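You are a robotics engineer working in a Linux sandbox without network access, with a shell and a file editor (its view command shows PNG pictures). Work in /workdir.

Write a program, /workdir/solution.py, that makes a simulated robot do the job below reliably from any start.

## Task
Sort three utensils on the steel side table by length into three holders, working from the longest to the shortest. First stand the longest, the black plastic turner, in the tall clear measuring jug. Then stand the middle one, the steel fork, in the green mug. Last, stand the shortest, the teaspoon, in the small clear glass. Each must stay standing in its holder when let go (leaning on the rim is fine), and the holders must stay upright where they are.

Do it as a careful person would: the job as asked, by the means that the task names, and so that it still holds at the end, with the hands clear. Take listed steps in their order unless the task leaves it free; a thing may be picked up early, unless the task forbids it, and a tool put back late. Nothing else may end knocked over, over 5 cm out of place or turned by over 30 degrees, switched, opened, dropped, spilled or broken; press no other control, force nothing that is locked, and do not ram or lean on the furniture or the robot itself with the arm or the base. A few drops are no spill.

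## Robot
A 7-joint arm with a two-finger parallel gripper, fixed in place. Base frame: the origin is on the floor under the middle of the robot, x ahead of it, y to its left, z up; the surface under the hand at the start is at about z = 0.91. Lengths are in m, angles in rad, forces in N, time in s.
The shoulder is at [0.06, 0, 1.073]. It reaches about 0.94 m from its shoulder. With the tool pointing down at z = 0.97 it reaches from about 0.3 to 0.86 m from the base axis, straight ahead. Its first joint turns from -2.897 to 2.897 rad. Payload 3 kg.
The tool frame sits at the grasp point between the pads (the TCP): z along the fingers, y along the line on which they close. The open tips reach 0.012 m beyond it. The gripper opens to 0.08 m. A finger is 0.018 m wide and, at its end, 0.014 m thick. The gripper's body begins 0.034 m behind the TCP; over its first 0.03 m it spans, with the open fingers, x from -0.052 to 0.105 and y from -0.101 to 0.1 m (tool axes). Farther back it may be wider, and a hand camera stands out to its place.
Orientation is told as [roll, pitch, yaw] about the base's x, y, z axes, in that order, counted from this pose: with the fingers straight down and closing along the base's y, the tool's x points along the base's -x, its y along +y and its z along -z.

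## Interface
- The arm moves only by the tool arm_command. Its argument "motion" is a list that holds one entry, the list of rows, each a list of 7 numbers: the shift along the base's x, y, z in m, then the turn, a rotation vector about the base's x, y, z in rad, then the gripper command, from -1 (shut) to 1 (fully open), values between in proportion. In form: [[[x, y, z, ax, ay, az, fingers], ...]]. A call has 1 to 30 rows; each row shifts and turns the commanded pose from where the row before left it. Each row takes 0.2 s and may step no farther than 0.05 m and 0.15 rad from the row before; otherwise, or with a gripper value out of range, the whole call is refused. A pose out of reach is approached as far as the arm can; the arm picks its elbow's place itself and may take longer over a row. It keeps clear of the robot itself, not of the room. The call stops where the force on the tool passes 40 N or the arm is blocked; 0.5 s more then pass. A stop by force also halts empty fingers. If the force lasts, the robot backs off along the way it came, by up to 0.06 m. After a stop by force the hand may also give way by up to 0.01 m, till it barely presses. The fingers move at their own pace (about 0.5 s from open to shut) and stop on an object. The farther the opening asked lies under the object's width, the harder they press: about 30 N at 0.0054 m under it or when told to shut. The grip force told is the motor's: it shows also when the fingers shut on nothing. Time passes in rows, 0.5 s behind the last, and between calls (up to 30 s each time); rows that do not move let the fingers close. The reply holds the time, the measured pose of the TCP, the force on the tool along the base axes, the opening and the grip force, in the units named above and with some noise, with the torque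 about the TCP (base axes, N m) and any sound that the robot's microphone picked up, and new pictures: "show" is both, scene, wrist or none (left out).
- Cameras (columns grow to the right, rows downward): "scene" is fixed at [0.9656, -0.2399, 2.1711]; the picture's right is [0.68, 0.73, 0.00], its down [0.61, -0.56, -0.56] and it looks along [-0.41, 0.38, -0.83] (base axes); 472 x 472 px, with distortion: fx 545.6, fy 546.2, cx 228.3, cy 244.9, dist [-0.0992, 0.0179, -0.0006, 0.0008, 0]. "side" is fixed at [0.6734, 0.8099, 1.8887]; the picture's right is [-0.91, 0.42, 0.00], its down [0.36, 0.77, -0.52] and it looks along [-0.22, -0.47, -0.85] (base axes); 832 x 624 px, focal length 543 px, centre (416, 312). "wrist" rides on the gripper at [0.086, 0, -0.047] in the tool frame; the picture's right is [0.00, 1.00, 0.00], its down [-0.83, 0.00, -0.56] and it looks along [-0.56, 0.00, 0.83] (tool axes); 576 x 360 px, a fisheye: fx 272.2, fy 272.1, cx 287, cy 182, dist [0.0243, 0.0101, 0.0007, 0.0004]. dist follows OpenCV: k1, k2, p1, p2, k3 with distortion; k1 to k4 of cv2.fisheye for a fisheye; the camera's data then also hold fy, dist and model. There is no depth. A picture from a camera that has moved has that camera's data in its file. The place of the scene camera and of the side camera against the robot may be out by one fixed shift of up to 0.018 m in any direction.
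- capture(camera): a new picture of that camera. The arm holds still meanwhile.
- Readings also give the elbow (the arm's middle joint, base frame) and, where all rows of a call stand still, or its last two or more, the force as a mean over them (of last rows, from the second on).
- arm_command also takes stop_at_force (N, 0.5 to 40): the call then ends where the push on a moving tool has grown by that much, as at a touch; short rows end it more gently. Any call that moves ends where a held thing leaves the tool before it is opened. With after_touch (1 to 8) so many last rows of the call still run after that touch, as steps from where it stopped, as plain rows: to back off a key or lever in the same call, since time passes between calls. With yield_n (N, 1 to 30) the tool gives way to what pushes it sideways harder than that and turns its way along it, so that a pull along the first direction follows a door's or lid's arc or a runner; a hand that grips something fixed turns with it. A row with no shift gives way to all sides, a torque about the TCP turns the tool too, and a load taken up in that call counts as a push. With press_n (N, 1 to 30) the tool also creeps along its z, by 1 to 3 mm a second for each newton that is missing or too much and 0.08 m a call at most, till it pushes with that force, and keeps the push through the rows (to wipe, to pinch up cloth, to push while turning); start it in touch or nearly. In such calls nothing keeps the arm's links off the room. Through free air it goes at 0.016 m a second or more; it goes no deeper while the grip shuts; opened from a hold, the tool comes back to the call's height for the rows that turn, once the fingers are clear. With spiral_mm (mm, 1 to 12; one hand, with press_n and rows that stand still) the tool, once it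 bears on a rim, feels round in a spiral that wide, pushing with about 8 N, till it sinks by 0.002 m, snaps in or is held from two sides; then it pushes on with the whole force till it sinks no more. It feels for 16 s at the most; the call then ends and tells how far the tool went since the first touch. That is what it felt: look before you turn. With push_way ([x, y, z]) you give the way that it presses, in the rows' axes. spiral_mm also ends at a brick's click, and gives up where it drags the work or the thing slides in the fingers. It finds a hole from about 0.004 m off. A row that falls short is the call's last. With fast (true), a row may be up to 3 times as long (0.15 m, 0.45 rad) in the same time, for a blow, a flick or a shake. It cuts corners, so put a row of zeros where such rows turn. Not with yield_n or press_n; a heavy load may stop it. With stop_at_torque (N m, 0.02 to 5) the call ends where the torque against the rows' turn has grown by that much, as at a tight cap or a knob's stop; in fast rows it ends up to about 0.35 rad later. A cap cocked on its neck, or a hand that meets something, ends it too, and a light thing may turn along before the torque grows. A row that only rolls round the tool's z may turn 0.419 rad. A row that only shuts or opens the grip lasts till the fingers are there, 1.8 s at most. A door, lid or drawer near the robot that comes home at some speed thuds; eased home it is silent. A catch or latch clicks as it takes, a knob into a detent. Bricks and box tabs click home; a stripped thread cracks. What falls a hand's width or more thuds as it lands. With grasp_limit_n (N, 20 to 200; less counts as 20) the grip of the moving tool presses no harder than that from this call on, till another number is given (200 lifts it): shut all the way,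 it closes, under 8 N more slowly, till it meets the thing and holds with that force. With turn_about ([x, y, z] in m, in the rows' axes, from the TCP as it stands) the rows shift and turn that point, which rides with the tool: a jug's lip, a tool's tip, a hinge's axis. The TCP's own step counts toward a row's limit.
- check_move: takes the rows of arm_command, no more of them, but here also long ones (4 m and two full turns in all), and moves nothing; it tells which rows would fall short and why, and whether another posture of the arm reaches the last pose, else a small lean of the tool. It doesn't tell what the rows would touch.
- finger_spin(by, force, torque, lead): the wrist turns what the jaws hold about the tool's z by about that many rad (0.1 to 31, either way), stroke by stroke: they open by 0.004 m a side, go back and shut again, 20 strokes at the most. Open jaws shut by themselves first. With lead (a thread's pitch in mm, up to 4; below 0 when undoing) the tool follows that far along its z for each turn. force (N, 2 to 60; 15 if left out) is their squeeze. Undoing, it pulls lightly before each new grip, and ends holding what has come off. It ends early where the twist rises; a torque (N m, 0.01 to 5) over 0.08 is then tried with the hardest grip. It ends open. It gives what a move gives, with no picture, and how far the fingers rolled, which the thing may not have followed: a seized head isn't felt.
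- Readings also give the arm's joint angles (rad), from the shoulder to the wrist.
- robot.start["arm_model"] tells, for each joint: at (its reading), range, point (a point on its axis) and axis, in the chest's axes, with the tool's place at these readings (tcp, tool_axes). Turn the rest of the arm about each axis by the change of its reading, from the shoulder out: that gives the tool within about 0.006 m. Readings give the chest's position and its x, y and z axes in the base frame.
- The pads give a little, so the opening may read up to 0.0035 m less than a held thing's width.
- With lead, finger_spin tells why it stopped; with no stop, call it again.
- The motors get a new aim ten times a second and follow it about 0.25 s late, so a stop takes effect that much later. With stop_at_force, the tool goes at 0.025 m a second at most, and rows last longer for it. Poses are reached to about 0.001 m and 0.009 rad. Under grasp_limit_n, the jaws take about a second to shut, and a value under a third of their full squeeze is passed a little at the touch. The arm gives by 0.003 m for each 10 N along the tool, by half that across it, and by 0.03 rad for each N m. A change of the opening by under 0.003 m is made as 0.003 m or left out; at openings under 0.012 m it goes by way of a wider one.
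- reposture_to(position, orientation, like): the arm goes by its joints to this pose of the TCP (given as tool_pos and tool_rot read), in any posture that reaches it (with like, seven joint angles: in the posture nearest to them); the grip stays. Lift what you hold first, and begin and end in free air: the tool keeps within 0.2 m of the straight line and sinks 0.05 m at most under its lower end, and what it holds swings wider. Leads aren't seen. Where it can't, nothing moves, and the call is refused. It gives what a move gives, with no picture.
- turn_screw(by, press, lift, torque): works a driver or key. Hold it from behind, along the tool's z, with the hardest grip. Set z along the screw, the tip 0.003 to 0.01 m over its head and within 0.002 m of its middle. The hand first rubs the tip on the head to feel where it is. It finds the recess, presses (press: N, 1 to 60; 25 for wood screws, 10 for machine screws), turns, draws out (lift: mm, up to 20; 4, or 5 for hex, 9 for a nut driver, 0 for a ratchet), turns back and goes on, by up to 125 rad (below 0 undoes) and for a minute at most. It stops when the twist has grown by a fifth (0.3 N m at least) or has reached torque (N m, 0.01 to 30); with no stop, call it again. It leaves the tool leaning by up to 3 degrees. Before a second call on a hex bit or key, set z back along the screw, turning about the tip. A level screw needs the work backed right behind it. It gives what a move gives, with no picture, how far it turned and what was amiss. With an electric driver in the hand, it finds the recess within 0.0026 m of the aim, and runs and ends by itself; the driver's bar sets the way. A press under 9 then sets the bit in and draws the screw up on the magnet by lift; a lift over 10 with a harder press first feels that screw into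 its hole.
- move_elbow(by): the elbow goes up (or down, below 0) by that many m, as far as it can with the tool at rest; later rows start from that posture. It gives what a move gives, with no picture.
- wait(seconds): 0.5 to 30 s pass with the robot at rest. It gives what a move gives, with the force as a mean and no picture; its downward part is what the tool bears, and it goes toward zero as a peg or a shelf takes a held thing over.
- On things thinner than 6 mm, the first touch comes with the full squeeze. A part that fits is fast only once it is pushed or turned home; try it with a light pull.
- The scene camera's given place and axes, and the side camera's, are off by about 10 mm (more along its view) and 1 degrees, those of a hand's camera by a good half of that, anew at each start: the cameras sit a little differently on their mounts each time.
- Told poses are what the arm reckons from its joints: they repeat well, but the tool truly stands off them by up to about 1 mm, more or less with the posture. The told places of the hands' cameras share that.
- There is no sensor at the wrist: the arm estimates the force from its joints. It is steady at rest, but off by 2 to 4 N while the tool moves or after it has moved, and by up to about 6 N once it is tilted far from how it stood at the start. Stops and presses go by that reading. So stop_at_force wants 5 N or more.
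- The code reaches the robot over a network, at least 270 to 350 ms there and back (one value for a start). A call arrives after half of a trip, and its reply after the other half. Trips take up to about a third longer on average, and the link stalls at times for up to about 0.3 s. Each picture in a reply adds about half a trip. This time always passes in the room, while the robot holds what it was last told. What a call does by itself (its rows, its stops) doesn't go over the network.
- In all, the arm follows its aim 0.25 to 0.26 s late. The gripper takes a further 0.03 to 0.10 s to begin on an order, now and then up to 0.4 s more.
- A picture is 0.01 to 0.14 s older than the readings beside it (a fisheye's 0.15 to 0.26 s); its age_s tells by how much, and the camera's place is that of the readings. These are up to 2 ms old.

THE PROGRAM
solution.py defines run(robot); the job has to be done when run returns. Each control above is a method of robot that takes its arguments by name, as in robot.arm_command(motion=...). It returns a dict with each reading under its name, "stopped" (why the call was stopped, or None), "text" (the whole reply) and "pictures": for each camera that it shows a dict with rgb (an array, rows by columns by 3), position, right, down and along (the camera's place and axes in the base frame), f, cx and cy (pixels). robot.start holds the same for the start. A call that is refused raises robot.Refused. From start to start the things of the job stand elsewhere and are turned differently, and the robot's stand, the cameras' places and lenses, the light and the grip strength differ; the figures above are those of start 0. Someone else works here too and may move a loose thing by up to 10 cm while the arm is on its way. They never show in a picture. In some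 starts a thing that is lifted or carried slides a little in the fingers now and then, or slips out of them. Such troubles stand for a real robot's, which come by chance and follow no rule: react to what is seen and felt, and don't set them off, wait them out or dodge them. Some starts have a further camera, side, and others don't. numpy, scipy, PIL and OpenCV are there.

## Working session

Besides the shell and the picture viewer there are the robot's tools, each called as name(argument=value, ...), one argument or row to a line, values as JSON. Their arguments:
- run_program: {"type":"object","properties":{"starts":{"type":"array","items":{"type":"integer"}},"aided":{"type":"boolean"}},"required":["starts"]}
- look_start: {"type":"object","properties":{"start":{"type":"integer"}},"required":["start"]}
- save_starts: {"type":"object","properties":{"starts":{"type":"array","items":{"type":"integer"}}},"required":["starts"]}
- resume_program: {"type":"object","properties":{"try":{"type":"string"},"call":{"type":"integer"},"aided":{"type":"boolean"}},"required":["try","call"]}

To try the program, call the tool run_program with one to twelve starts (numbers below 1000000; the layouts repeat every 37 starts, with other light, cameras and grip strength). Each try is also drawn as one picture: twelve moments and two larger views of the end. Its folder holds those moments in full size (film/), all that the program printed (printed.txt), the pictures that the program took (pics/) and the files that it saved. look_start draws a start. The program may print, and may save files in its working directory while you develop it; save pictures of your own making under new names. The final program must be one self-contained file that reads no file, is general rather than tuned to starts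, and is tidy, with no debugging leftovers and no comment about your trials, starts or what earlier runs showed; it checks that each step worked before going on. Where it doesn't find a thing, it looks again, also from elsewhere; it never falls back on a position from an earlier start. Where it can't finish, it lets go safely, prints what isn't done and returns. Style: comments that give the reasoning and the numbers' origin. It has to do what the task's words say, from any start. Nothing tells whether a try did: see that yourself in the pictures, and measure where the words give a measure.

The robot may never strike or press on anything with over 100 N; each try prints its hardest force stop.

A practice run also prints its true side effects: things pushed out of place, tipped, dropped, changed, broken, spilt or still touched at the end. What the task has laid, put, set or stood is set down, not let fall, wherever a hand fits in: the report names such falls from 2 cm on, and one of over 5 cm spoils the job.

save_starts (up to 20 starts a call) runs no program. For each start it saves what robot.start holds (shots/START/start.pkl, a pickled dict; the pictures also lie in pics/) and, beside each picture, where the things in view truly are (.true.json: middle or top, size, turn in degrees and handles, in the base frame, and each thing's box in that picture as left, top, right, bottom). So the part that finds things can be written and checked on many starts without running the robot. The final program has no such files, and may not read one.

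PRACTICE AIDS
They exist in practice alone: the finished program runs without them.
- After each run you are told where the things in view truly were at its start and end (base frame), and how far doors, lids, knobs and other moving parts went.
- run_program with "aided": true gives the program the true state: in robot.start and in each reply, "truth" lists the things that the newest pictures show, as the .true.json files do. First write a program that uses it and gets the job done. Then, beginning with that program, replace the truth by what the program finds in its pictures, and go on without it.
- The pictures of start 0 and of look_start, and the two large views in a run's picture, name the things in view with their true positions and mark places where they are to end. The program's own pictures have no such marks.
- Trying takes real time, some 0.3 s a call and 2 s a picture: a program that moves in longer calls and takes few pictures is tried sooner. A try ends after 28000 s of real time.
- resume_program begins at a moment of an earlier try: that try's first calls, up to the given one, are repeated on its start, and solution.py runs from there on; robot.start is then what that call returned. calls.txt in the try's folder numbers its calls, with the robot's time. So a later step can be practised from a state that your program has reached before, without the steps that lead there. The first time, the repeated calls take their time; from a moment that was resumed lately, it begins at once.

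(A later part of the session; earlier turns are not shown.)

```bash
cd /workdir; ls runs | tail -20; wc -l src/*.py; tail -40 runs/015_start15/debug.txt; cat runs/015_start15/printed.txt
```

```text
012_start5
012_start9
013_start17
013_start19
013_start2
013_start21
013_start22
013_start23
013_start24
013_start5
014_start0
014_start11
014_start15
014_start22
015_start15
015_start17
015_start19
015_start21
015_start22
015_start23
   76 src/p0_head.py
  212 src/p1_shapes.py
  189 src/p2_arm.py
  106 src/p3_body.py
  281 src/p4_view.py
  193 src/p5_eyes.py
  478 src/p6_job.py
 1535 total
136 route 0.0 0.0 0.0 0.194
138 route 0.0 0.0 0.0 0.198
140 search turner [0.515 0.139 0.927] [  0.84 908.76] [2.38, 3.52, 2.07, 2.86, 1.53, 1.34]
140 route 0.0 0.0 0.0 0.195
142 search turner [0.515 0.139 0.926] [   0.85 1368.98] [2.65, 3.95, 2.36, 3.1, 1.38, 1.27, 1.23, 1.3]
142 follow turner 0.83 0.83 460 0.3
142 PRINT Trouble: no grip reaches the turner.
143 route 0.0 0.0 0.0 0.193
145 route 0.0 0.0 0.0 0.197
147 search turner [0.515 0.139 0.926] [  0.84 907.45] [2.39, 3.51, 2.19, 2.76, 1.63, 1.22]
147 route 0.0 0.0 0.0 0.193
149 search turner [0.515 0.139 0.926] [   0.85 1369.51] [2.63, 3.95, 2.42, 3.1, 1.32, 1.28, 1.19, 1.27]
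149 follow turner 0.83 0.83 462 0.4
149 PRINT Trouble: no grip reaches the turner.
150 route 0.0 0.0 0.0 0.194
152 route 0.0 0.0 0.0 0.198
154 search turner [0.515 0.139 0.927] [  0.86 910.55] [2.28, 3.61, 2.05, 2.78, 1.49, 1.25]
154 route 0.0 0.0 0.0 0.195
156 search turner [0.515 0.139 0.927] [   0.86 1371.18] [2.5, 4.01, 2.31, 3.15, 1.42, 1.43, 1.25, 1.41]
156 follow turner 0.83 0.83 460 0.3
156 PRINT Trouble: no grip reaches the turner.
157 route 0.0 0.0 0.0 0.194
159 route 0.0 0.0 0.0 0.197
161 search turner [0.515 0.139 0.926] [  0.84 909.07] [2.32, 3.54, 2.17, 2.81, 1.6, 1.1]
161 route 0.0 0.0 0.0 0.193
163 search turner [0.515 0.139 0.926] [   0.85 1369.94] [2.5, 3.95, 2.4, 3.1, 1.33, 1.29, 1.18, 1.26]
163 follow turner 0.82 0.82 461 0.4
163 PRINT Trouble: no grip reaches the turner.
164 route 0.0 0.0 0.0 0.195
166 route 0.0 0.0 0.0 0.198
168 search turner [0.515 0.139 0.927] [  0.85 910.08] [2.27, 3.6, 2.13, 2.74, 1.62, 1.27]
168 route 0.0 0.0 0.0 0.196
170 search turner [0.515 0.139 0.927] [   0.86 1369.77] [2.51, 4.02, 2.42, 3.11, 1.43, 1.42, 1.19, 1.29]
170 follow turner 0.84 0.84 460 0.5
170 PRINT Trouble: no grip reaches the turner.
170 PRINT The robot refused a call: stuck
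171 PRINT Not done: the turner was not seen standing in the measuring jug.
171 PRINT Not done: the fork was not seen standing in the green mug.
171 PRINT Not done: the teaspoon was not seen standing in the small glass.
171 cpu 97
The robot refused a call: stuck
```

```bash
cd /workdir; cat src/p0_head.py src/p1_shapes.py
```

```text
"""Stand the turner in the jug, the fork in the mug and the teaspoon in the glass.

A survey with the hand's camera finds every thing by matching its outline, and the same
outlines correct the cameras' mounts.  Each utensil is taken by its handle with the hand
leaning 35 degrees, so that a quarter turn hangs it head down with the hand still above the
holder's rim.  Head down keeps its weight inside the holder.  Where that grip is out of reach
or hemmed in, the utensil is first laid on a free spot of the table.

Poses are 4 x 4 matrices in the base frame; lengths are in m and angles in rad.
"""
import copy
import itertools
from dataclasses import dataclass

import cv2
import numpy as np
from scipy import fft
from scipy.optimize import least_squares
from scipy.spatial import ConvexHull
from scipy.spatial.transform import Rotation

TABLE = 0.91  # height of the table top, from the robot's description
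UP = np.array([0.0, 0.0, 1.0])
DEG = np.pi / 180


class Trouble(Exception):
    """A step did not work; the message tells what was seen or felt."""


# ---------------------------------------------------------------- poses

def pose(shift=(0, 0, 0), turn=(0, 0, 0)):
    """The pose that turns by a rotation vector and then shifts; stacks of either give a stack."""
    shift, turn = np.broadcast_arrays(np.array(shift, float), np.array(turn, float))
    matrix = np.tile(np.eye(4), (*shift.shape[:-1], 1, 1))
    matrix[..., :3, :3] = Rotation.from_rotvec(turn.reshape(-1, 3).copy()).as_matrix().reshape(*shift.shape, 3)
    matrix[..., :3, 3] = shift
    return matrix


def about(axis, angle):
    """The turn, or the stack of turns, about "x", "y" or "z"."""
    return pose(turn=np.multiply.outer(angle, np.eye(3)["xyz".index(axis)]))


def combinations(*choices):
    """One array for each list of choices, which together run through every combination."""
    return np.array(list(itertools.product(*choices)), float).T


def apply(poses, points):
    """Points (n, 3), given in one pose or in a stack of poses, in the outer frame."""
    return points @ np.swapaxes(poses[..., :3, :3], -1, -2) + poses[..., None, :3, 3]


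def turn_between(start, end):
    """The rotation vector, about the base's axes, that leads from one pose to another."""
    return Rotation.from_matrix(end[..., :3, :3] @ np.swapaxes(start[..., :3, :3], -1, -2)).as_rotvec()


def heading(angle):
    """The level unit vector at that angle from the base's x."""
    return np.stack([np.cos(angle), np.sin(angle), np.zeros_like(angle)], -1)


def bearing(vector):
    return np.arctan2(vector[..., 1], vector[..., 0])


def norm(vectors):
    return np.linalg.norm(vectors, axis=-1)


def unit(vectors):
    return vectors / (norm(vectors)[..., None] + 1e-12)


# ---------------------------------------------------------------- the things' shapes
#
# Each shape tells, in its own frame: `outline(eye)`, the strokes that show from a point;
# `levels`, its outline from above in parts of about one height; `rests` and `turns`, the ways
# in which it may be on the table; `corners`, the points that move most as it turns; and
# `solids`, the points of its convex parts.  `blocks(place)` are upright cylinders
# (x, y, radius, top) that cover it.

def table_of(text):
    """Two rows of numbers in m from pairs "a:b" in mm."""
    return np.array([pair.split(":") for pair in text.split()], float).T / 1000


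def strokes(points):
    """The pieces (n, 2, 3) of a line through points."""
    return np.stack([points[:-1], points[1:]], 1)


def arc(radius, height, start=-np.pi, end=np.pi, count=36):
    return strokes(radius * heading(np.linspace(start, end, count + 1)) + height * UP)


def footed(points):
    """These points, and those on the table under them."""
    return np.vstack([points, points * [1, 1, 0]])


class Handle:
    """A cup's handle: a rod 12 mm thick along reach:height, in the plane of x and z."""

    def __init__(self, line):
        reach, height = table_of(line)
        self.line = np.column_stack([reach, np.zeros_like(reach), height])

    def outline(self, eye):
        aside = 0.006 * unit(np.cross(np.gradient(self.line, axis=0), eye - self.line))
        return np.vstack([strokes(self.line + aside), strokes(self.line - aside)])


class Round:
    """A thing that is round about an upright axis; its frame is under that axis, on the table.

    `rings` gives radius:height of its circular edges; with `wall`, the first two are the foot
    and the rim of a straight wall.  `inside` gives radius:height of its hollow, from the floor
    up.  A handle points along x, and a spout stands out so many metres on the other side.
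    """

    def __init__(self, name, rings, wall=None, inside="", handle=None, spout=0):
        self.name, self.wall, self.handle, self.spout = name, wall, handle, spout
        self.radii, self.heights = table_of(rings)
        self.top = self.heights.max()
        self.inside = table_of(inside) if inside else None
        self.rings = [arc(radius, height) for radius, height in zip(self.radii, self.heights)]
        self.levels = [ring for ring, radius in zip(self.rings, self.radii) if radius > 0.02]
        self.corners, self.rests, self.turns = np.zeros((1, 3)), [pose(TABLE * UP)], [0]
        self.solids = [footed(np.vstack(self.rings)[:, 0])] + ([handle.line] if handle else [])

    def outline(self, eye):
        if not self.wall:
            return np.vstack(self.rings)
        # The line of sight grazes the wall where the wall, drawn up to the eye's height, would.
        slope = (self.radii[1] - self.radii[0]) / (self.heights[1] - self.heights[0])
        half = np.arccos(np.clip((self.radii[0] + slope * eye[2]) / norm(eye[:2]), -1, 1))
        ends = bearing(eye) - half, bearing(eye) + half
        foot = self.rings[0] if self.wall == "clear" else arc(self.radii[0], self.heights[0], *ends, count=16)
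        sides = [strokes(np.linspace(*(self.radii[:2, None] * heading(end) + self.heights[:2, None] * UP), 11))
                 for end in ends if half > 0]
        return np.vstack([foot, *self.rings[1:], *sides])

    def blocks(self, place):
        lugs = [*(self.handle.line[:5] if self.handle else [])]
        lugs += [(0.01 - self.radii.max() - self.spout, 0, self.top - 0.004)] * bool(self.spout)
        return ([(*place[:2, 3], radius + 0.002, TABLE + height + 0.002) for radius, height in zip(self.radii, self.heights)]
                + [(x, y, 0.011, z + 0.006) for x, y, z in apply(place, np.reshape(lugs, (-1, 3)))])


class Dish(Round):
    """A plate whose floor, 5 mm up, slopes to the rim over the outer third; fingers can reach into it."""

    def blocks(self, place):
        rim = apply(place, 0.83 * self.radii[0] * heading(np.arange(0, 360, 15) * DEG))
        return ([(*place[:2, 3], self.radii[0], TABLE + 0.005)]
                + [(x, y, 0.21 * self.radii[0], TABLE + self.top + 0.001) for x, y, _ in rim])


class Tray:
    """An open box with its length along x."""

    def __init__(self, name, length, width, top):
        self.name, self.half, self.top = name, np.array([length, width]) / 2, top
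        self.corners = np.array([(*(self.half * signs), top) for signs in ((1, 1), (-1, 1), (-1, -1), (1, -1))])
        self.levels = [np.vstack([strokes(np.linspace(self.corners[k - 1], self.corners[k], 13)) for k in range(4)])]
        self.rests, self.turns = [pose(TABLE * UP)], np.arange(0, 180, 4) * DEG
        self.solids = [footed(self.levels[0][:, 0])]

    def outline(self, eye):
        return self.levels[0]

    def blocks(self, place):
        length, width = self.half
        middles = [(x, 0, 0) for x in np.linspace(width - length, length - width, 5)]
        corners = [(a * (length - 0.025), b * (width - 0.025), 0) for a in (-1, 1) for b in (-1, 1)]
        return [(x, y, radius, TABLE + self.top) for points, radius in ((middles, width + 0.004), (corners, 0.033))
                for x, y, _ in apply(place, np.array(points))]


class Utensil:
    """A bent strip; x runs from its middle to its head, and z is up as it lies face up.

    `heights` and `halves` give x:height and x:half width along it.  `holds` are the places (x)
    where the handle is gripped, the best first, and `lean` is how far it is set leaning.
    """

    def __init__(self, name, heights, halves, thickness, holds, leans, slits=(), keel=()):
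        self.name, self.thickness, self.holds, self.leans = name, thickness, holds, leans
        self.heights, self.halves = table_of(heights), table_of(halves)
        along = np.linspace(*self.halves[0, [0, -1]], 41)
        self.spine, self.half = self.point(along), np.interp(along, *self.halves)
        across = self.half[:, None] * [0, 1, 0]
        self.edges = np.vstack([self.spine + across, self.spine - across])
        self.tip = self.spine[-1]
        self.underside = np.vstack([self.spine, *keel])
        self.corners = self.spine[[0, -1]]
        along = np.union1d(self.halves[0], along[::2])
        side = self.point(along) + np.interp(along, *self.halves)[:, None] * [0, 1, 0]
        lines = [np.vstack([side, (side * [1, -1, 1])[::-1], side[:1]])]
        lines += [self.point(np.linspace(start, self.tip[0], 7)) + [0, sign * y, 0] for start, y in slits for sign in (-1, 1)]
        self.levels = [np.vstack([strokes(line) for line in lines])]
        self.solids = [self.edges.reshape(2, -1, 3)[:, k:k + 6].reshape(-1, 3) for k in range(0, 40, 5)]
        self.patch_points, self.patch_weights = self.patches()
        self.rests, self.turns = [self.at_rest(False), self.at_rest(True)], np.arange(0, 360, 5) * DEG

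    def outline(self, eye):
        return self.levels[0]

    def patches(self):
        """Points on and round it, and rows of weights that each tell a part of it from the table nearby.

        Five parts along it are set against bands beside them, and both ends against what lies beyond.
        """
        x, y = combinations(np.arange(-0.125, 0.125, 0.003), np.arange(-0.06, 0.061, 0.002))
        aside, beyond = np.abs(y) - np.interp(x, *self.halves), np.abs(x) - self.tip[0]
        fifth = np.floor(2.5 * (x / self.tip[0] + 1))
        parts = [((fifth == k) & (aside < 0), (fifth == k) & (aside > 0.005) & (aside < 0.015)) for k in range(5)]
        parts += [((end * x > 0) & (aside < 0) & (beyond < 0) & (beyond > -0.02),
                   (end * x > 0) & (np.abs(y) < 0.005) & (beyond > 0.006) & (beyond < 0.022)) for end in (-1, 1)]
        weights = np.array([on / on.sum() - off / off.sum() for on, off in parts])
        used = weights.any(0)
        return (self.point(x) + np.outer(y, [0, 1, 0]))[used], weights[:, used]

    def point(self, along):
        return np.stack([along, np.zeros_like(along), np.interp(along, *self.heights)], -1)

    def balls(self, place):
        """Balls of 8 mm radius over its two edges."""
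        return np.array([(*point, 0.008) for point in apply(place, self.edges[::3])])

    def blocks(self, place):
        return [(x, y, half + 0.003, z + 0.004)
                for (x, y, z), half in zip(apply(place, self.spine[::2]), self.half[::2])]

    def leaning_in(self, holder):
        """Poses in a holder's frame with the head on its floor and the handle on its rim."""
        (floor_radius, rim_radius), (floor, rim) = holder.inside
        way, spin, off = combinations(np.arange(0, 360, 15) * DEG, np.array([-40, 0, 40, 140, 180, 220]) * DEG,
                                      np.array([-0.8, -0.4, 0, 0.4]) * floor_radius)
        shaft = self.tip - self.point(self.tip[0] - (rim - floor))
        upright = about("y", np.pi / 2 + np.arctan2(shaft[2], shaft[0])) @ pose(-self.tip)
        return (about("z", way) @ pose(np.outer(off, [1, 0, 0]) + floor * UP)
                @ about("y", np.arctan2(rim_radius - 0.004 - off, rim - floor)) @ about("z", spin) @ upright)

    def at_rest(self, face_down):
        """How it lies on a level top: pitched so that its centre of mass is lowest."""
        turns = about("y", np.arange(-12, 12, 0.1) * DEG) @ about("x", np.pi * face_down)
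        lowest = apply(turns, self.underside)[..., 2].min(1)
        best = np.argmin(np.average(apply(turns, self.spine)[..., 2], 1, self.half) - lowest)
        return pose((0, 0, TABLE + self.thickness / 2 - lowest[best])) @ turns[best]


# All measures are taken from close pictures of the things.
JUG = Round("measuring jug", "49.4:3 58.8:145", "clear", inside="47:4 56.5:145", spout=0.013,
            handle=Handle("64:134 73:135 82:134 90:131 95:120 95:105 95:90 95:75 94:60 94:45 93:30"))
MUG = Round("green mug", "37.5:4 38.9:94 35.2:94", "opaque", inside="34:7 35:95",
            handle=Handle("43:79 50:83 58:82 67:74 72:60 72:52 70:45 66:37 60:29 52:23 43:19"))
GLASS = Round("small glass", "25.8:3 31:80", "opaque", inside="23:10 29:80")
DISH = Dish("dish", "104.6:18.4")
PAD = Round("greasing pad", "15:15 22:58 39:9 15:64", "opaque")
ROLL = Round("paper roll", "55:0 55:229 17.5:229", "opaque")
TRAY = Tray("ham tray", 0.326, 0.176, 0.065)
# The first hold leaves the fingers 15 mm or more over the rim when the head stands on the floor.
# The first lean is enough to make the utensil settle away from the hand; the second, which is
# still within what the holder allows, lifts the hand over things nearby.
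TURNER = Utensil("turner", "-105:21.7 0:4.3 20:1 105:1",
                 "-105:5 -101:10.5 -95:12.3 6:10.5 10:16 20:30 28:38 40:41.5 99:41.5 103:40 105:36",
                 0.002, holds=(-0.085, -0.06, -0.035, -0.01), leans=(5, 10))
FORK = Utensil("fork", "-97.5:3.5 -85:1.7 -70:2.5 -60:3.8 -40:6.8 -20:8.8 0:10.5 15:11.5 20:11.3 30:9 40:6 "
               "50:2.8 60:1.2 70:2.2 80:7 90:14.5 97.5:21",
               "-97.5:4 -90:5.3 -70:5.1 -50:4.6 -30:3.6 -10:2.9 10:2.4 16:2.7 22:5 30:9 36:11 45:12 60:12 97.5:11",
               0.0025, holds=(-0.028, -0.01, 0.008, -0.05, -0.08, 0.048), leans=(14, 22),
               slits=[(0.0485, y) for y in (0.0018, 0.005, 0.0086)])
SPOON = Utensil("teaspoon", "-70:2 -58:1.2 -50:1.8 -40:3.2 -30:5 -20:7.2 -10:9.2 0:11.2 10:13 17:13.5 24:12.5 70:11",
                "-70:3.5 -50:4 -20:3.2 10:2.3 24:2.5 27:7.2 33:11.5 40:13.8 47:14.5 54:13.8 61:11.5 67:7.2 70:1",
                0.002, holds=(-0.028, -0.01, 0.01, -0.045, 0.047), leans=(12, 20), keel=[(0.045, 0, 0.001)])
STEEL = (FORK, SPOON)
PAIRS = {TURNER: JUG, FORK: MUG, SPOON: GLASS}


def apart(shape, one, others):
    """How far the shape's ends lie from each other in two poses."""
    return norm(apply(one, shape.corners) - apply(others, shape.corners)).max(-1)
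```

```bash
cd /workdir; cat src/p6_job.py
```

```text
# ---------------------------------------------------------------- grips and stands

DIRECT_TILTS = np.array([35, 27, 18, 9, 0])  # beyond 35 degrees the hand's side box meets the table


def tilt_cost(tilt):
    """The more the hand leans as it grips, the higher it stays as it stands the utensil."""
    return 0.05 * (35 - tilt)


def grips(shape, lying, along, tilt, roll=0, skew=0, flip=0, rise=0):
    """Tool poses on a lying utensil, the openings to come down with, and a cost for each.

    `tilt` points the fingers toward the head, `roll` leans the hand to a side and `skew` turns
    it about the vertical, all in degrees.  Unflipped, the camera is on the head's side.  With
    `rise` the fingers stop that much higher, clear of a thing on which the utensil lies.
    """
    along, tilt, roll, skew, flip = np.broadcast_arrays(along, tilt, roll, skew, flip)
    tools = (pose(apply(lying, shape.point(along))) @ about("z", bearing(lying[:3, 0]) + skew * DEG)
             @ about("x", roll * DEG) @ about("y", -tilt * DEG) @ about("x", np.pi) @ about("z", np.pi * flip))
    # 7 mm to spare on each side; a wider opening would lift a rolled hand too far off the table.
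    openings = 2 * np.interp(along, *shape.halves) + 0.014 + 0.018 * np.abs(np.tan(skew * DEG))
    corner = np.stack([np.full_like(openings, 0.009), openings / 2 + 0.012, np.full_like(openings, 0.012)], 1)
    # The tips' lowest corner stops 0.7 mm over the table, which is the arm's own precision.
    tools[:, 2, 3] = np.maximum(tools[:, 2, 3], TABLE + 0.0007 + (np.abs(tools[:, 2, :3]) * corner).sum(1)) + rise
    # The bite is the pad's area beyond the handle's line: from 40 mm2 on it holds well.
    line = apply(np.linalg.inv(tools) @ lying, shape.point(along[:, None] + np.linspace(-0.02, 0.02, 41)))
    bite = 1e3 * (np.clip(0.012 - line[..., 2], 0, 0.012) * (np.abs(line[..., 0]) < 0.009)).sum(1)
    costs = np.where(bite < 8, np.inf, np.clip(40 / (bite + 1) - 1, 0, None))
    return tools, openings, costs + 0.08 * np.abs(roll) + 0.05 * np.abs(skew)


def lifts(tools, drawn_back=0):
    """Moves 80 mm off the table; drawn back along the fingers, they spare some reach."""
    ways = unit(UP - np.reshape(drawn_back, (-1, 1)) * tools[:, :3, 2])
    return pose(ways[:, None] * np.array([[0], [0.04], [0.08]])) @ tools[:, None]


def standing_tool(shape, held, lean):
    """The tool as it stands the utensil in its holder at the origin, leaning away from the hand to x."""
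    holder = PAIRS[shape]
    spine = apply(held, shape.spine)
    shaft = unit(spine[norm(spine).argmin()] - spine[-1])
    across = unit(np.cross(shaft, UP))
    tool = np.eye(4)
    tool[:3, :3] = about("y", lean * DEG)[:3, :3] @ [np.cross(across, shaft), across, shaft]
    edges = apply(tool @ held, shape.edges)
    radii, heights = holder.inside
    edges += (heights[0] + shape.thickness / 2 - edges[:, 2].min()) * UP - edges[-1] * [1, 1, 0]
    # It goes in straight down, so it is put where its edges have the most room at the end.
    inside = edges[edges[:, 2] < holder.top]
    shifts = combinations(np.linspace(-0.04, 0.02, 61), np.linspace(-0.05, 0.05, 101), [0]).T
    room = (np.interp(inside[:, 2], heights, radii) - norm((inside + shifts[:, None])[..., :2])).min(1)
    return pose(edges[-1] - apply(tool @ held, shape.edges)[-1] + shifts[room.argmax()]) @ tool


def level_shift(before, after):
    """The shift and the turn about the vertical that lead from one lying pose to the other."""
    turn = about("z", bearing(after[:3, 0]) - bearing(before[:3, 0]))
    return pose(after[:3, 3] * [1, 1, 0]) @ turn @ pose(before[:3, 3] * [-1, -1, 0])


# ---------------------------------------------------------------- the job

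ALL_ROUND = np.arange(0, 360, 30)


class Job:
    def __init__(self, robot):
        self.body = Body(robot)
        self.eyes = Eyes(self.body)
        self.places = self.eyes.places
        self.in_hand, self.held = None, None  # a utensil, and its pose in the tool's frame
        self.lost, self.done = set(), set()   # things to be looked for; utensils seen standing
        self.overview = []                    # the survey's pictures
        self.spots, self.hull = [], None      # where things were found, and the polygon round them
        self.misses = []                      # grips that came to nothing, in the utensil's frame

    def obstacles(self, but=None):
        if not self.overview:
            return [(0, 0, 2, TABLE + 0.27)]  # till the table is surveyed, keep over its tallest thing
        # A holder that has left its place may be up to 0.1 m from it.
        return [(x, y, radius + 0.1 * (shape in self.lost and shape not in PAIRS), top)
                for shape, place in self.places.items() if shape not in (but, self.in_hand)
                for x, y, radius, top in shape.blocks(place)]

    def inland(self, points):
        """How far points lie inside the polygon of the things found, where the table is sure to be."""
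        return -(points[..., :2] @ self.hull[:, :2].T + self.hull[:, 2]).max(-1)

    def risk(self, points):
        """About 1 where a load that slips would land on another thing or near the table's edge."""
        over = gaps(points * [1, 1, 0], self.obstacles())
        return np.clip(1 - over / 0.05, 0, 1) + np.clip(1 - self.inland(points) / 0.06, 0, 3)

    def plans(self, moves, costs, but=None, opening=0.03, load=NO_LOAD, most=60):
        return plan_moves(self.body.arm, self.body.joints, moves, costs, self.obstacles(but), opening, load, most)

    def arrive(self, plan):
        self.body.travel(plan.tools[-1], plan.joints[-1], self.obstacles(), self.risk)

    def hold(self, shape=None, held=None):
        self.in_hand, self.held = shape, held
        self.body.load = shape.balls(held) if shape else NO_LOAD

    # -------------------------------- looking

    def look(self):
        """A picture.  Every one is checked for a holder that has been moved, lest the arm run into it."""
        if self.in_hand:
            self.places[self.in_hand] = self.body.tool @ self.held
        view = self.eyes.look()
        for holder in PAIRS.values():
            if self.overview and holder not in self.lost and self.eyes.gone(holder, view):
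                self.lost.add(holder)
                raise Trouble(f"the {holder.name} is not where it was")
        return view

    def look_at(self, target, distances, slopes, headings=ALL_ROUND, then=None):
        """Pictures of a place, one from the handiest of these viewpoints or none if none is in reach.

        Slopes count down from level and headings from the way out from the robot, in degrees.
        `then` is the tool's pose that is wanted next.
        """
        # A held utensil hides the picture's middle, so the place is then put beside it.
        distance, slope, turn, side = combinations(distances, slopes, headings, (-22, 22) if self.in_hand else (0,))
        # The camera looks along x with its picture upside down, and 10 degrees past the place,
        # which centres that in the part of the picture that the fingers leave free.
        cameras = (pose(target) @ about("z", bearing(target - self.body.arm.shoulder) + turn * DEG)
                   @ about("y", slope * DEG) @ pose(distance[:, None] * [-1, 0, 0])
                   @ about("y", -10 * DEG) @ about("z", side * DEG) @ pose(turn=np.full(3, 2 * np.pi / 27 ** 0.5)))
        tools = cameras @ np.linalg.inv(self.eyes.mount)
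        costs = 2 * norm(tools[:, :3, 3] - self.body.tool[:3, 3])
        if self.in_hand:
            costs += self.risk((tools @ self.held)[:, :3, 3])
        if then is not None:
            costs += 0.5 * norm(turn_between(tools, then))
        plans = self.plans(tools[:, None], costs, opening=self.body.opening, load=self.body.load, most=30)
        if not plans:
            debug('no view', np.round(target, 2), distances, headings)
            return []
        self.arrive(plans[0])
        return [self.look()]

    def sweep(self, bearings, radius=0.5):
        """Pictures of all that lies in front of the robot, beginning at the end nearest to the hand."""
        foot = self.body.arm.shoulder * [1, 1, 0] + TABLE * UP
        ways = sorted(np.multiply(bearings, DEG), reverse=bearing(self.body.tool[:3, 3] - foot) > 0)
        return [view for way in ways for view in self.look_at(foot + radius * heading(way), [0.5], [70, 78], [-15, 0, 15])]

    def look_across(self):
        """Pictures of the holders and the dish from three more sides: they tell the mount's error from their places."""
        middle = np.mean([self.places[shape][:3, 3] for shape in (DISH, *PAIRS.values()) if shape in self.places], 0)
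        left = np.cross(UP, unit((middle - self.body.arm.shoulder) * [1, 1, 0]))
        return [view for turn, shift in ((-75, 0.1), (75, -0.1), (180, 0))
                for view in self.look_at(middle + shift * left, [0.38], [68, 80, 92], [turn - 15, turn, turn + 15])]

    def survey(self):
        """Maps the table.  A second sweep, farther out and between the first one's stops, follows at need."""
        views, bulky = [self.eyes.first], (MUG, DISH, JUG, GLASS, ROLL, TRAY, PAD)
        for bearings, radius in (((-70, -35, 0, 35, 70), 0.5), ((-55, -18, 18, 55, 90), 0.62)):
            views += self.sweep(bearings, radius)
            self.eyes.anchor(views)
            for shape in bulky:
                if shape not in self.places:
                    place, share = self.eyes.search(shape, views, self.eyes.reach)
                    if share > PLAUSIBLE:
                        self.places[shape] = place
            if len(self.places) == len(bulky):
                break
        for holder in PAIRS.values():
            if holder not in self.places:
                raise Trouble(f"the {holder.name} is nowhere to be seen")
        views += self.look_across()
        self.eyes.calibrate(views, 0.005, 0.001, 0)
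        for holder in PAIRS.values():
            self.eyes.turn_handle(holder, views)
        self.fence(*self.places.values())
        self.overview, self.lost = views, set(PAIRS)

    def fence(self, *places):
        self.spots += [place[:2, 3] for place in places]
        self.hull = ConvexHull(self.spots).equations

    def find(self, shape):
        """Looks for a thing on the table, and takes a match only once a close look has borne it out.

        It begins with the survey's pictures, or with new ones round the thing's last place; after
        two misses it sweeps over the whole table again.
        """
        everywhere = np.min(self.spots, 0) - 0.25, np.max(self.spots, 0) + 0.25
        last, views, corners = self.places.get(shape), list(self.overview), everywhere
        if last is not None:
            views, corners = [], (last[:2, 3] - 0.25, last[:2, 3] + 0.25)
            for headings in ((-30, -15, 0, 15, 30), (-90, -60, 60, 90)):
                views += self.look_at(last[:3, 3] * [1, 1, 0] + TABLE * UP, [0.32, 0.4], [55, 68, 80, 92], headings)
        for attempt in range(5):
            if attempt == 2 or not views:
                views, corners = views + self.sweep((-35, 0, 35, 70), 0.6), everywhere
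            place, _ = self.eyes.search(shape, views, corners)
            views += self.look_at(place[:3, 3], [0.25, 0.3], [50, 65, 80], ALL_ROUND[attempt % 2::2])
            # The close look corrects a thing that was taken end for end, or face down.
            self.places[shape], _ = self.eyes.search(shape, views, (place[:2, 3] - 0.13, place[:2, 3] + 0.13))
            if self.eyes.confirm(shape, views[-1]):
                self.eyes.turn_handle(shape, views)
                self.fence(self.places[shape])
                return
            self.places.pop(shape)
            self.places.update({} if last is None else {shape: last})
        raise Trouble(f"the {shape.name} is nowhere to be seen")

    def seen_standing(self, shape):
        """Looks at the utensil's holder from two sides, and from two more if they do not show it there."""
        holder = PAIRS[shape]
        rim = self.places[holder][:3, 3] + holder.top * UP
        views, headings = [], ALL_ROUND
        for _ in range(4):
            views += self.look_at(rim, [0.19, 0.26], [35, 50, 65], headings)
            if len(views) > 1 and self.eyes.stands(shape, views):
                return True
            taken = bearing(rim - (self.body.tool @ self.eyes.mount)[:3, 3]) - bearing(rim - self.body.arm.shoulder)
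            headings = headings[np.cos(headings * DEG - taken) < np.cos(40 * DEG)]
        return False

    def seek(self, shape):
        """Finds out where a thing has ended up: a utensil may be in its holder or on the table."""
        if (shape in PAIRS and shape in self.places
                and norm((self.places[shape] - self.places[PAIRS[shape]])[:2, 3]) < 0.15 and self.seen_standing(shape)):
            self.done.add(shape)
        else:
            self.find(shape)
        self.lost.discard(shape)
        # What stood in a holder that was moved has to be seen in it again.
        for utensil in [utensil for utensil in self.done if PAIRS[utensil] is shape]:
            self.places[utensil] = pose((self.places[shape] - self.places[utensil])[:3, 3] * [1, 1, 0]) @ self.places[utensil]
            self.done.remove(utensil)
            self.lost.add(utensil)

    # -------------------------------- picking up and laying down

    def plan_grips(self, shape, lying, *choices, extra=lambda *options: 0, most=60):
        *options, drawn_back = combinations(*choices, (0, 1))
        tools, openings, costs = grips(shape, lying, *options)
        for miss in self.misses:
            tried = lying @ miss
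            costs += (norm(tools[:, :3, 3] - tried[:3, 3]) < 0.005) & (norm(turn_between(tools, tried)) < 0.15)
        plans = self.plans(lifts(tools, drawn_back), costs + extra(*options), shape, np.median(openings), most=most)
        return [(plan, openings[plan.index]) for plan in plans]

    def direct_grips(self, shape, lying):
        """The best grip from which the utensil can be stood, or None."""
        for plan, opening in self.plan_grips(shape, lying, shape.holds[:1], DIRECT_TILTS,
                                             extra=lambda along, tilt: tilt_cost(tilt))[:6]:
            if self.plan_stand(shape, np.linalg.inv(plan.tools[0]) @ lying):
                return plan, opening
        return None

    def plan_pick(self, shape):
        lying = self.places[shape]
        direct = self.direct_grips(shape, lying)
        if direct and direct[0].cost < 3.5:
            return direct
        tilts = (0, -12, 12, -24, 24, -35, 35)
        best = direct
        # Any grip will do to fetch it; the search widens till there is an easy one.
        for rolls, skews, rises, most in (((0, -7, 7), (0,), (0,), 60),
                                          ((0, -7, 7, -14, 14, -20, 20), (0, -25, 25), (0,), 300),
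                                          ((0, -10, 10), (0,), (0.003, 0.006, 0.009), 120)):
            fetches = self.plan_grips(shape, lying, shape.holds, tilts, rolls, skews, (0, 1), rises, most=most,
                                      extra=lambda along, tilt, *_: 3 + 0.005 * np.abs(tilt) + 10 * np.abs(along - shape.holds[0]))
            best = min(fetches[:1] + [best] * bool(best), key=lambda option: option[0].cost, default=None)
            if best and best[0].cost < 5.5:
                break
        if not best:
            raise Trouble(f"no grip reaches the {shape.name}")
        return best

    def pick(self, shape):
        planned = self.places[shape]
        plan, opening = self.plan_pick(shape)
        debug('pick', shape.name, plan.index, round(plan.cost, 2), np.round((np.linalg.inv(planned) @ plan.tools[0])[:3, 2:].T, 3).tolist())
        self.misses.append(np.linalg.inv(planned) @ plan.tools[0])
        self.body.grip(opening)
        self.arrive(plan)
        # Look from 80 mm and again from 25 mm up, since the utensil may be moved as the hand comes.
        for share in (0.3, 0):
            if not self.eyes.follow(shape, self.look()):
                raise Trouble(f"the {shape.name} is not where it was")
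            grip, _, above = level_shift(planned, self.places[shape]) @ plan.tools
            if apart(shape, planned, self.places[shape]) > 0.012:
                return  # the plan's clearances no longer hold, so a new one is due
            if share:
                self.body.go(pose(share * (above - grip)[:3, 3]) @ grip)
        self.body.feel(grip)
        debug('down', self.body.stopped, np.round(1e3 * (self.body.tool[:3, 3] - grip[:3, 3]), 1))
        if self.body.tool[2, 3] > grip[2, 3] + 0.004:
            raise Trouble(f"the fingers met something over the {shape.name}")
        self.body.grip(0)
        debug('shut', self.body.width)
        if not self.body.gripping():
            raise Trouble(f"the fingers shut beside the {shape.name}")
        if self.body.width < shape.thickness + 0.001:
            self.let_go()
            raise Trouble(f"the fingers rolled the {shape.name} onto its side")
        self.misses.clear()
        # The pads centre the handle between them and turn it their way.
        held = np.linalg.inv(self.body.tool) @ self.places[shape]
        way = held[:3, 0]
        held = pose(turn=np.cross(way, unit(way * [1, 0, 1]))) @ held
        spine = apply(held, shape.spine)
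        self.hold(shape, pose(spine[norm(spine).argmin()] * [0, -1, 0]) @ held)
        self.body.go(above)

    def lay_aside(self):
        """Lays the utensil on a free spot of the table where a direct grip reaches it."""
        shape = self.in_hand
        rest = shape.at_rest(face_down=self.held[2, 2] > 0)
        radius, angle, turn = combinations(np.arange(0.36, 0.75, 0.04), np.arange(-90, 91, 5) * DEG,
                                           np.arange(-100, 101, 20) * DEG)
        spots = pose(self.body.arm.shoulder * [1, 1, 0] + radius[:, None] * heading(angle)) @ about("z", angle + turn) @ rest
        spots = spots[self.inland(apply(spots, shape.corners)).min(1) > 0]
        spots = spots[gaps(apply(spots, shape.edges[::3]), self.obstacles()).min(1) > 0.02]
        lays = lifts(spots @ np.linalg.inv(self.held))
        costs = (2 * norm(spots[:, :3, 3] - self.body.tool[:3, 3]) + 0.5 * self.risk(spots[:, :3, 3])
                 + 0.2 * norm(turn_between(self.body.tool, lays[:, 0])) + self.body.arm.overreach(lays).max(1))
        costs += np.where(hand_clearance(lays[:, 0], self.obstacles(), 0.03, NO_LOAD) > 0.012, 0, np.inf)
        tools, _, grip_costs = grips(shape, rest, shape.holds[0], DIRECT_TILTS)
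        regrip = np.linalg.inv(rest) @ tools[np.argmin(grip_costs + tilt_cost(DIRECT_TILTS))]
        regrips = self.plans(lifts(spots @ regrip), costs, most=120)
        plans = regrips and self.plans(lays[[plan.index for plan in regrips]],
                                       np.array([plan.cost for plan in regrips]), load=self.body.load)
        if not plans:
            raise Trouble(f"there is no free spot for the {shape.name}")
        down, _, above = plans[0].tools
        debug('lay', len(spots), len(regrips), round(plans[0].cost, 2))
        self.arrive(plans[0])
        self.body.go(pose(0.025 * UP) @ down)
        self.body.feel(down)
        debug('laid', self.body.stopped, np.round(1e3 * (self.body.tool[:3, 3] - down[:3, 3]), 1))
        if not self.body.gripping():
            raise Trouble(f"the {shape.name} slipped out of the fingers")
        spot = down @ self.held
        self.let_go()
        self.places[shape] = spot
        self.body.go(above)

    def let_go(self):
        """Opens by 8 mm a side, which frees the handle and keeps the fingers off things nearby."""
        if self.in_hand:
            self.places[self.in_hand] = self.body.tool @ self.held
        self.hold()
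        self.body.grip(min(self.body.width + 0.016, 0.08))

    # -------------------------------- standing

    def plan_stand(self, shape, held):
        """The hand may come from any side; it starts with the head 20 mm over the rim."""
        holder = PAIRS[shape]
        if held[0, 0] < 0.5 or (np.linalg.inv(held)[0, 3] > shape.holds[0] + 0.012):
            return None
        sides = np.arange(0, 360, 15) * DEG
        rises = np.outer([0, 0.5, 1], (holder.top - holder.inside[1, 0] + 0.02) * UP)
        for lean in shape.leans:
            moves = pose(self.places[holder][:3, 3] + rises) @ (about("z", sides) @ standing_tool(shape, held, lean))[:, None]
            plans = self.plans(moves, np.zeros(len(sides)), shape)
            if plans and plans[0].cost < 4:
                break
        return plans[0] if plans else None

    def check_hold(self, view):
        """Measures how the utensil now sits in the fingers, and tells how far it has slid."""
        shape, before = self.in_hand, self.held
        self.hold(shape, self.eyes.in_hand(shape, before, view))
        self.places[shape] = view.tool @ self.held
        return apart(shape, before, self.held)

    def stand(self, plan):
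        shape, holder = self.in_hand, PAIRS[self.in_hand]
        # From over the holder the camera does not see it, so it is checked on the way there.
        for view in self.look_at(self.places[holder][:3, 3] + holder.top / 2 * UP, [0.22, 0.29], [40, 55],
                                 np.arange(0, 360, 20), then=plan.tools[-1]):
            self.check_hold(view)
            if not self.eyes.follow(holder, view):
                raise Trouble(f"the {holder.name} is not where it was")
        for _ in range(3):
            plan = self.plan_stand(shape, self.held)
            if not plan:
                return
            debug('stand', shape.name, plan.index, round(plan.cost, 2))
            self.arrive(plan)
            if self.check_hold(self.look()) < 0.004:
                break
        down, halfway, above = plan.tools
        try:
            # The last aim is 1 mm too deep; a harder push would swing the utensil in the fingers.
            for goal, short in ((halfway, 0.005), (pose(-0.001 * UP) @ down, 0.015)):
                self.body.feel(goal)
                debug('in', self.body.stopped, np.round(1e3 * (self.body.tool[:3, 3] - goal[:3, 3]), 1), self.body.width)
                if not self.body.gripping():
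                    raise Trouble(f"the {shape.name} slipped out of the fingers")
                if self.body.tool[2, 3] > goal[2, 3] + short:
                    raise Trouble(f"the {shape.name} met something over the {holder.name}'s floor")
                self.look()  # which makes sure that the holder is still there
        except Trouble:
            if self.body.gripping():
                self.body.slide(above)
            raise
        self.let_go()
        self.lost.add(shape)
        # Up and back along the fingers is away from the handle, which leans the other way.
        self.body.go(pose(0.07 * unit(UP - down[:3, 2])) @ self.body.tool)

    # -------------------------------- the steps in turn

    def step(self):
        """Does the next thing that is due for the longest utensil that does not stand yet."""
        shape = self.in_hand or self.next_utensil()
        if not self.overview:
            self.survey()
        elif self.lost:
            self.seek(next(thing for thing in (*PAIRS.values(), *PAIRS) if thing in self.lost))
        elif not self.in_hand:
            self.pick(shape)
        elif shape is self.next_utensil() and (plan := self.plan_stand(shape, self.held)):
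            self.stand(plan)
        else:
            self.lay_aside()

    def next_utensil(self):
        return next((shape for shape in PAIRS if shape not in self.done), None)

    def back_off(self):
        """After trouble: gets clear, and doubts the place of the thing that was next to be reached."""
        shape = self.in_hand or self.next_utensil()
        if self.body.gripping():
            self.lost.add(PAIRS[shape])
        else:
            self.let_go()
            self.lost.add(shape)
        if self.body.arm.clearance(self.body.joints[None], self.obstacles(), self.body.opening, self.body.load)[0] < 0.04:
            self.body.slide(pose(0.05 * unit(UP - self.body.tool[:3, 2])) @ self.body.tool)

    def sort(self):
        """Steps on till all three are seen standing: that takes 13 to 19 steps, and each mishap about 3 more."""
        for _ in range(60):
            try:
                self.step()
            except Trouble as trouble:
                print(f"Trouble: {trouble}.")
                self.back_off()
            if not self.next_utensil():
                return

    def withdraw(self):
        """Puts down what is still held, and lifts the hand clear of everything."""
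        try:
            if self.body.gripping():
                self.lost.clear()
                self.lay_aside()
        except Trouble:
            # With no free spot, it is set down on whatever lies under it.
            self.body.feel(pose((TABLE - self.body.tool[2, 3]) * UP) @ self.body.tool)
            self.let_go()
        self.body.slide(pose(max(0, TABLE + 0.3 - self.body.tool[2, 3]) * UP) @ self.body.tool)


def run(robot):
    job = Job(robot)
    try:
        job.sort()
    except robot.Refused as refusal:
        print(f"The robot refused a call: {refusal}")
    job.withdraw()
    for shape, holder in PAIRS.items():
        print(f"The {shape.name} stands in the {holder.name}." if shape in job.done
              else f"Not done: the {shape.name} was not seen standing in the {holder.name}.")
```

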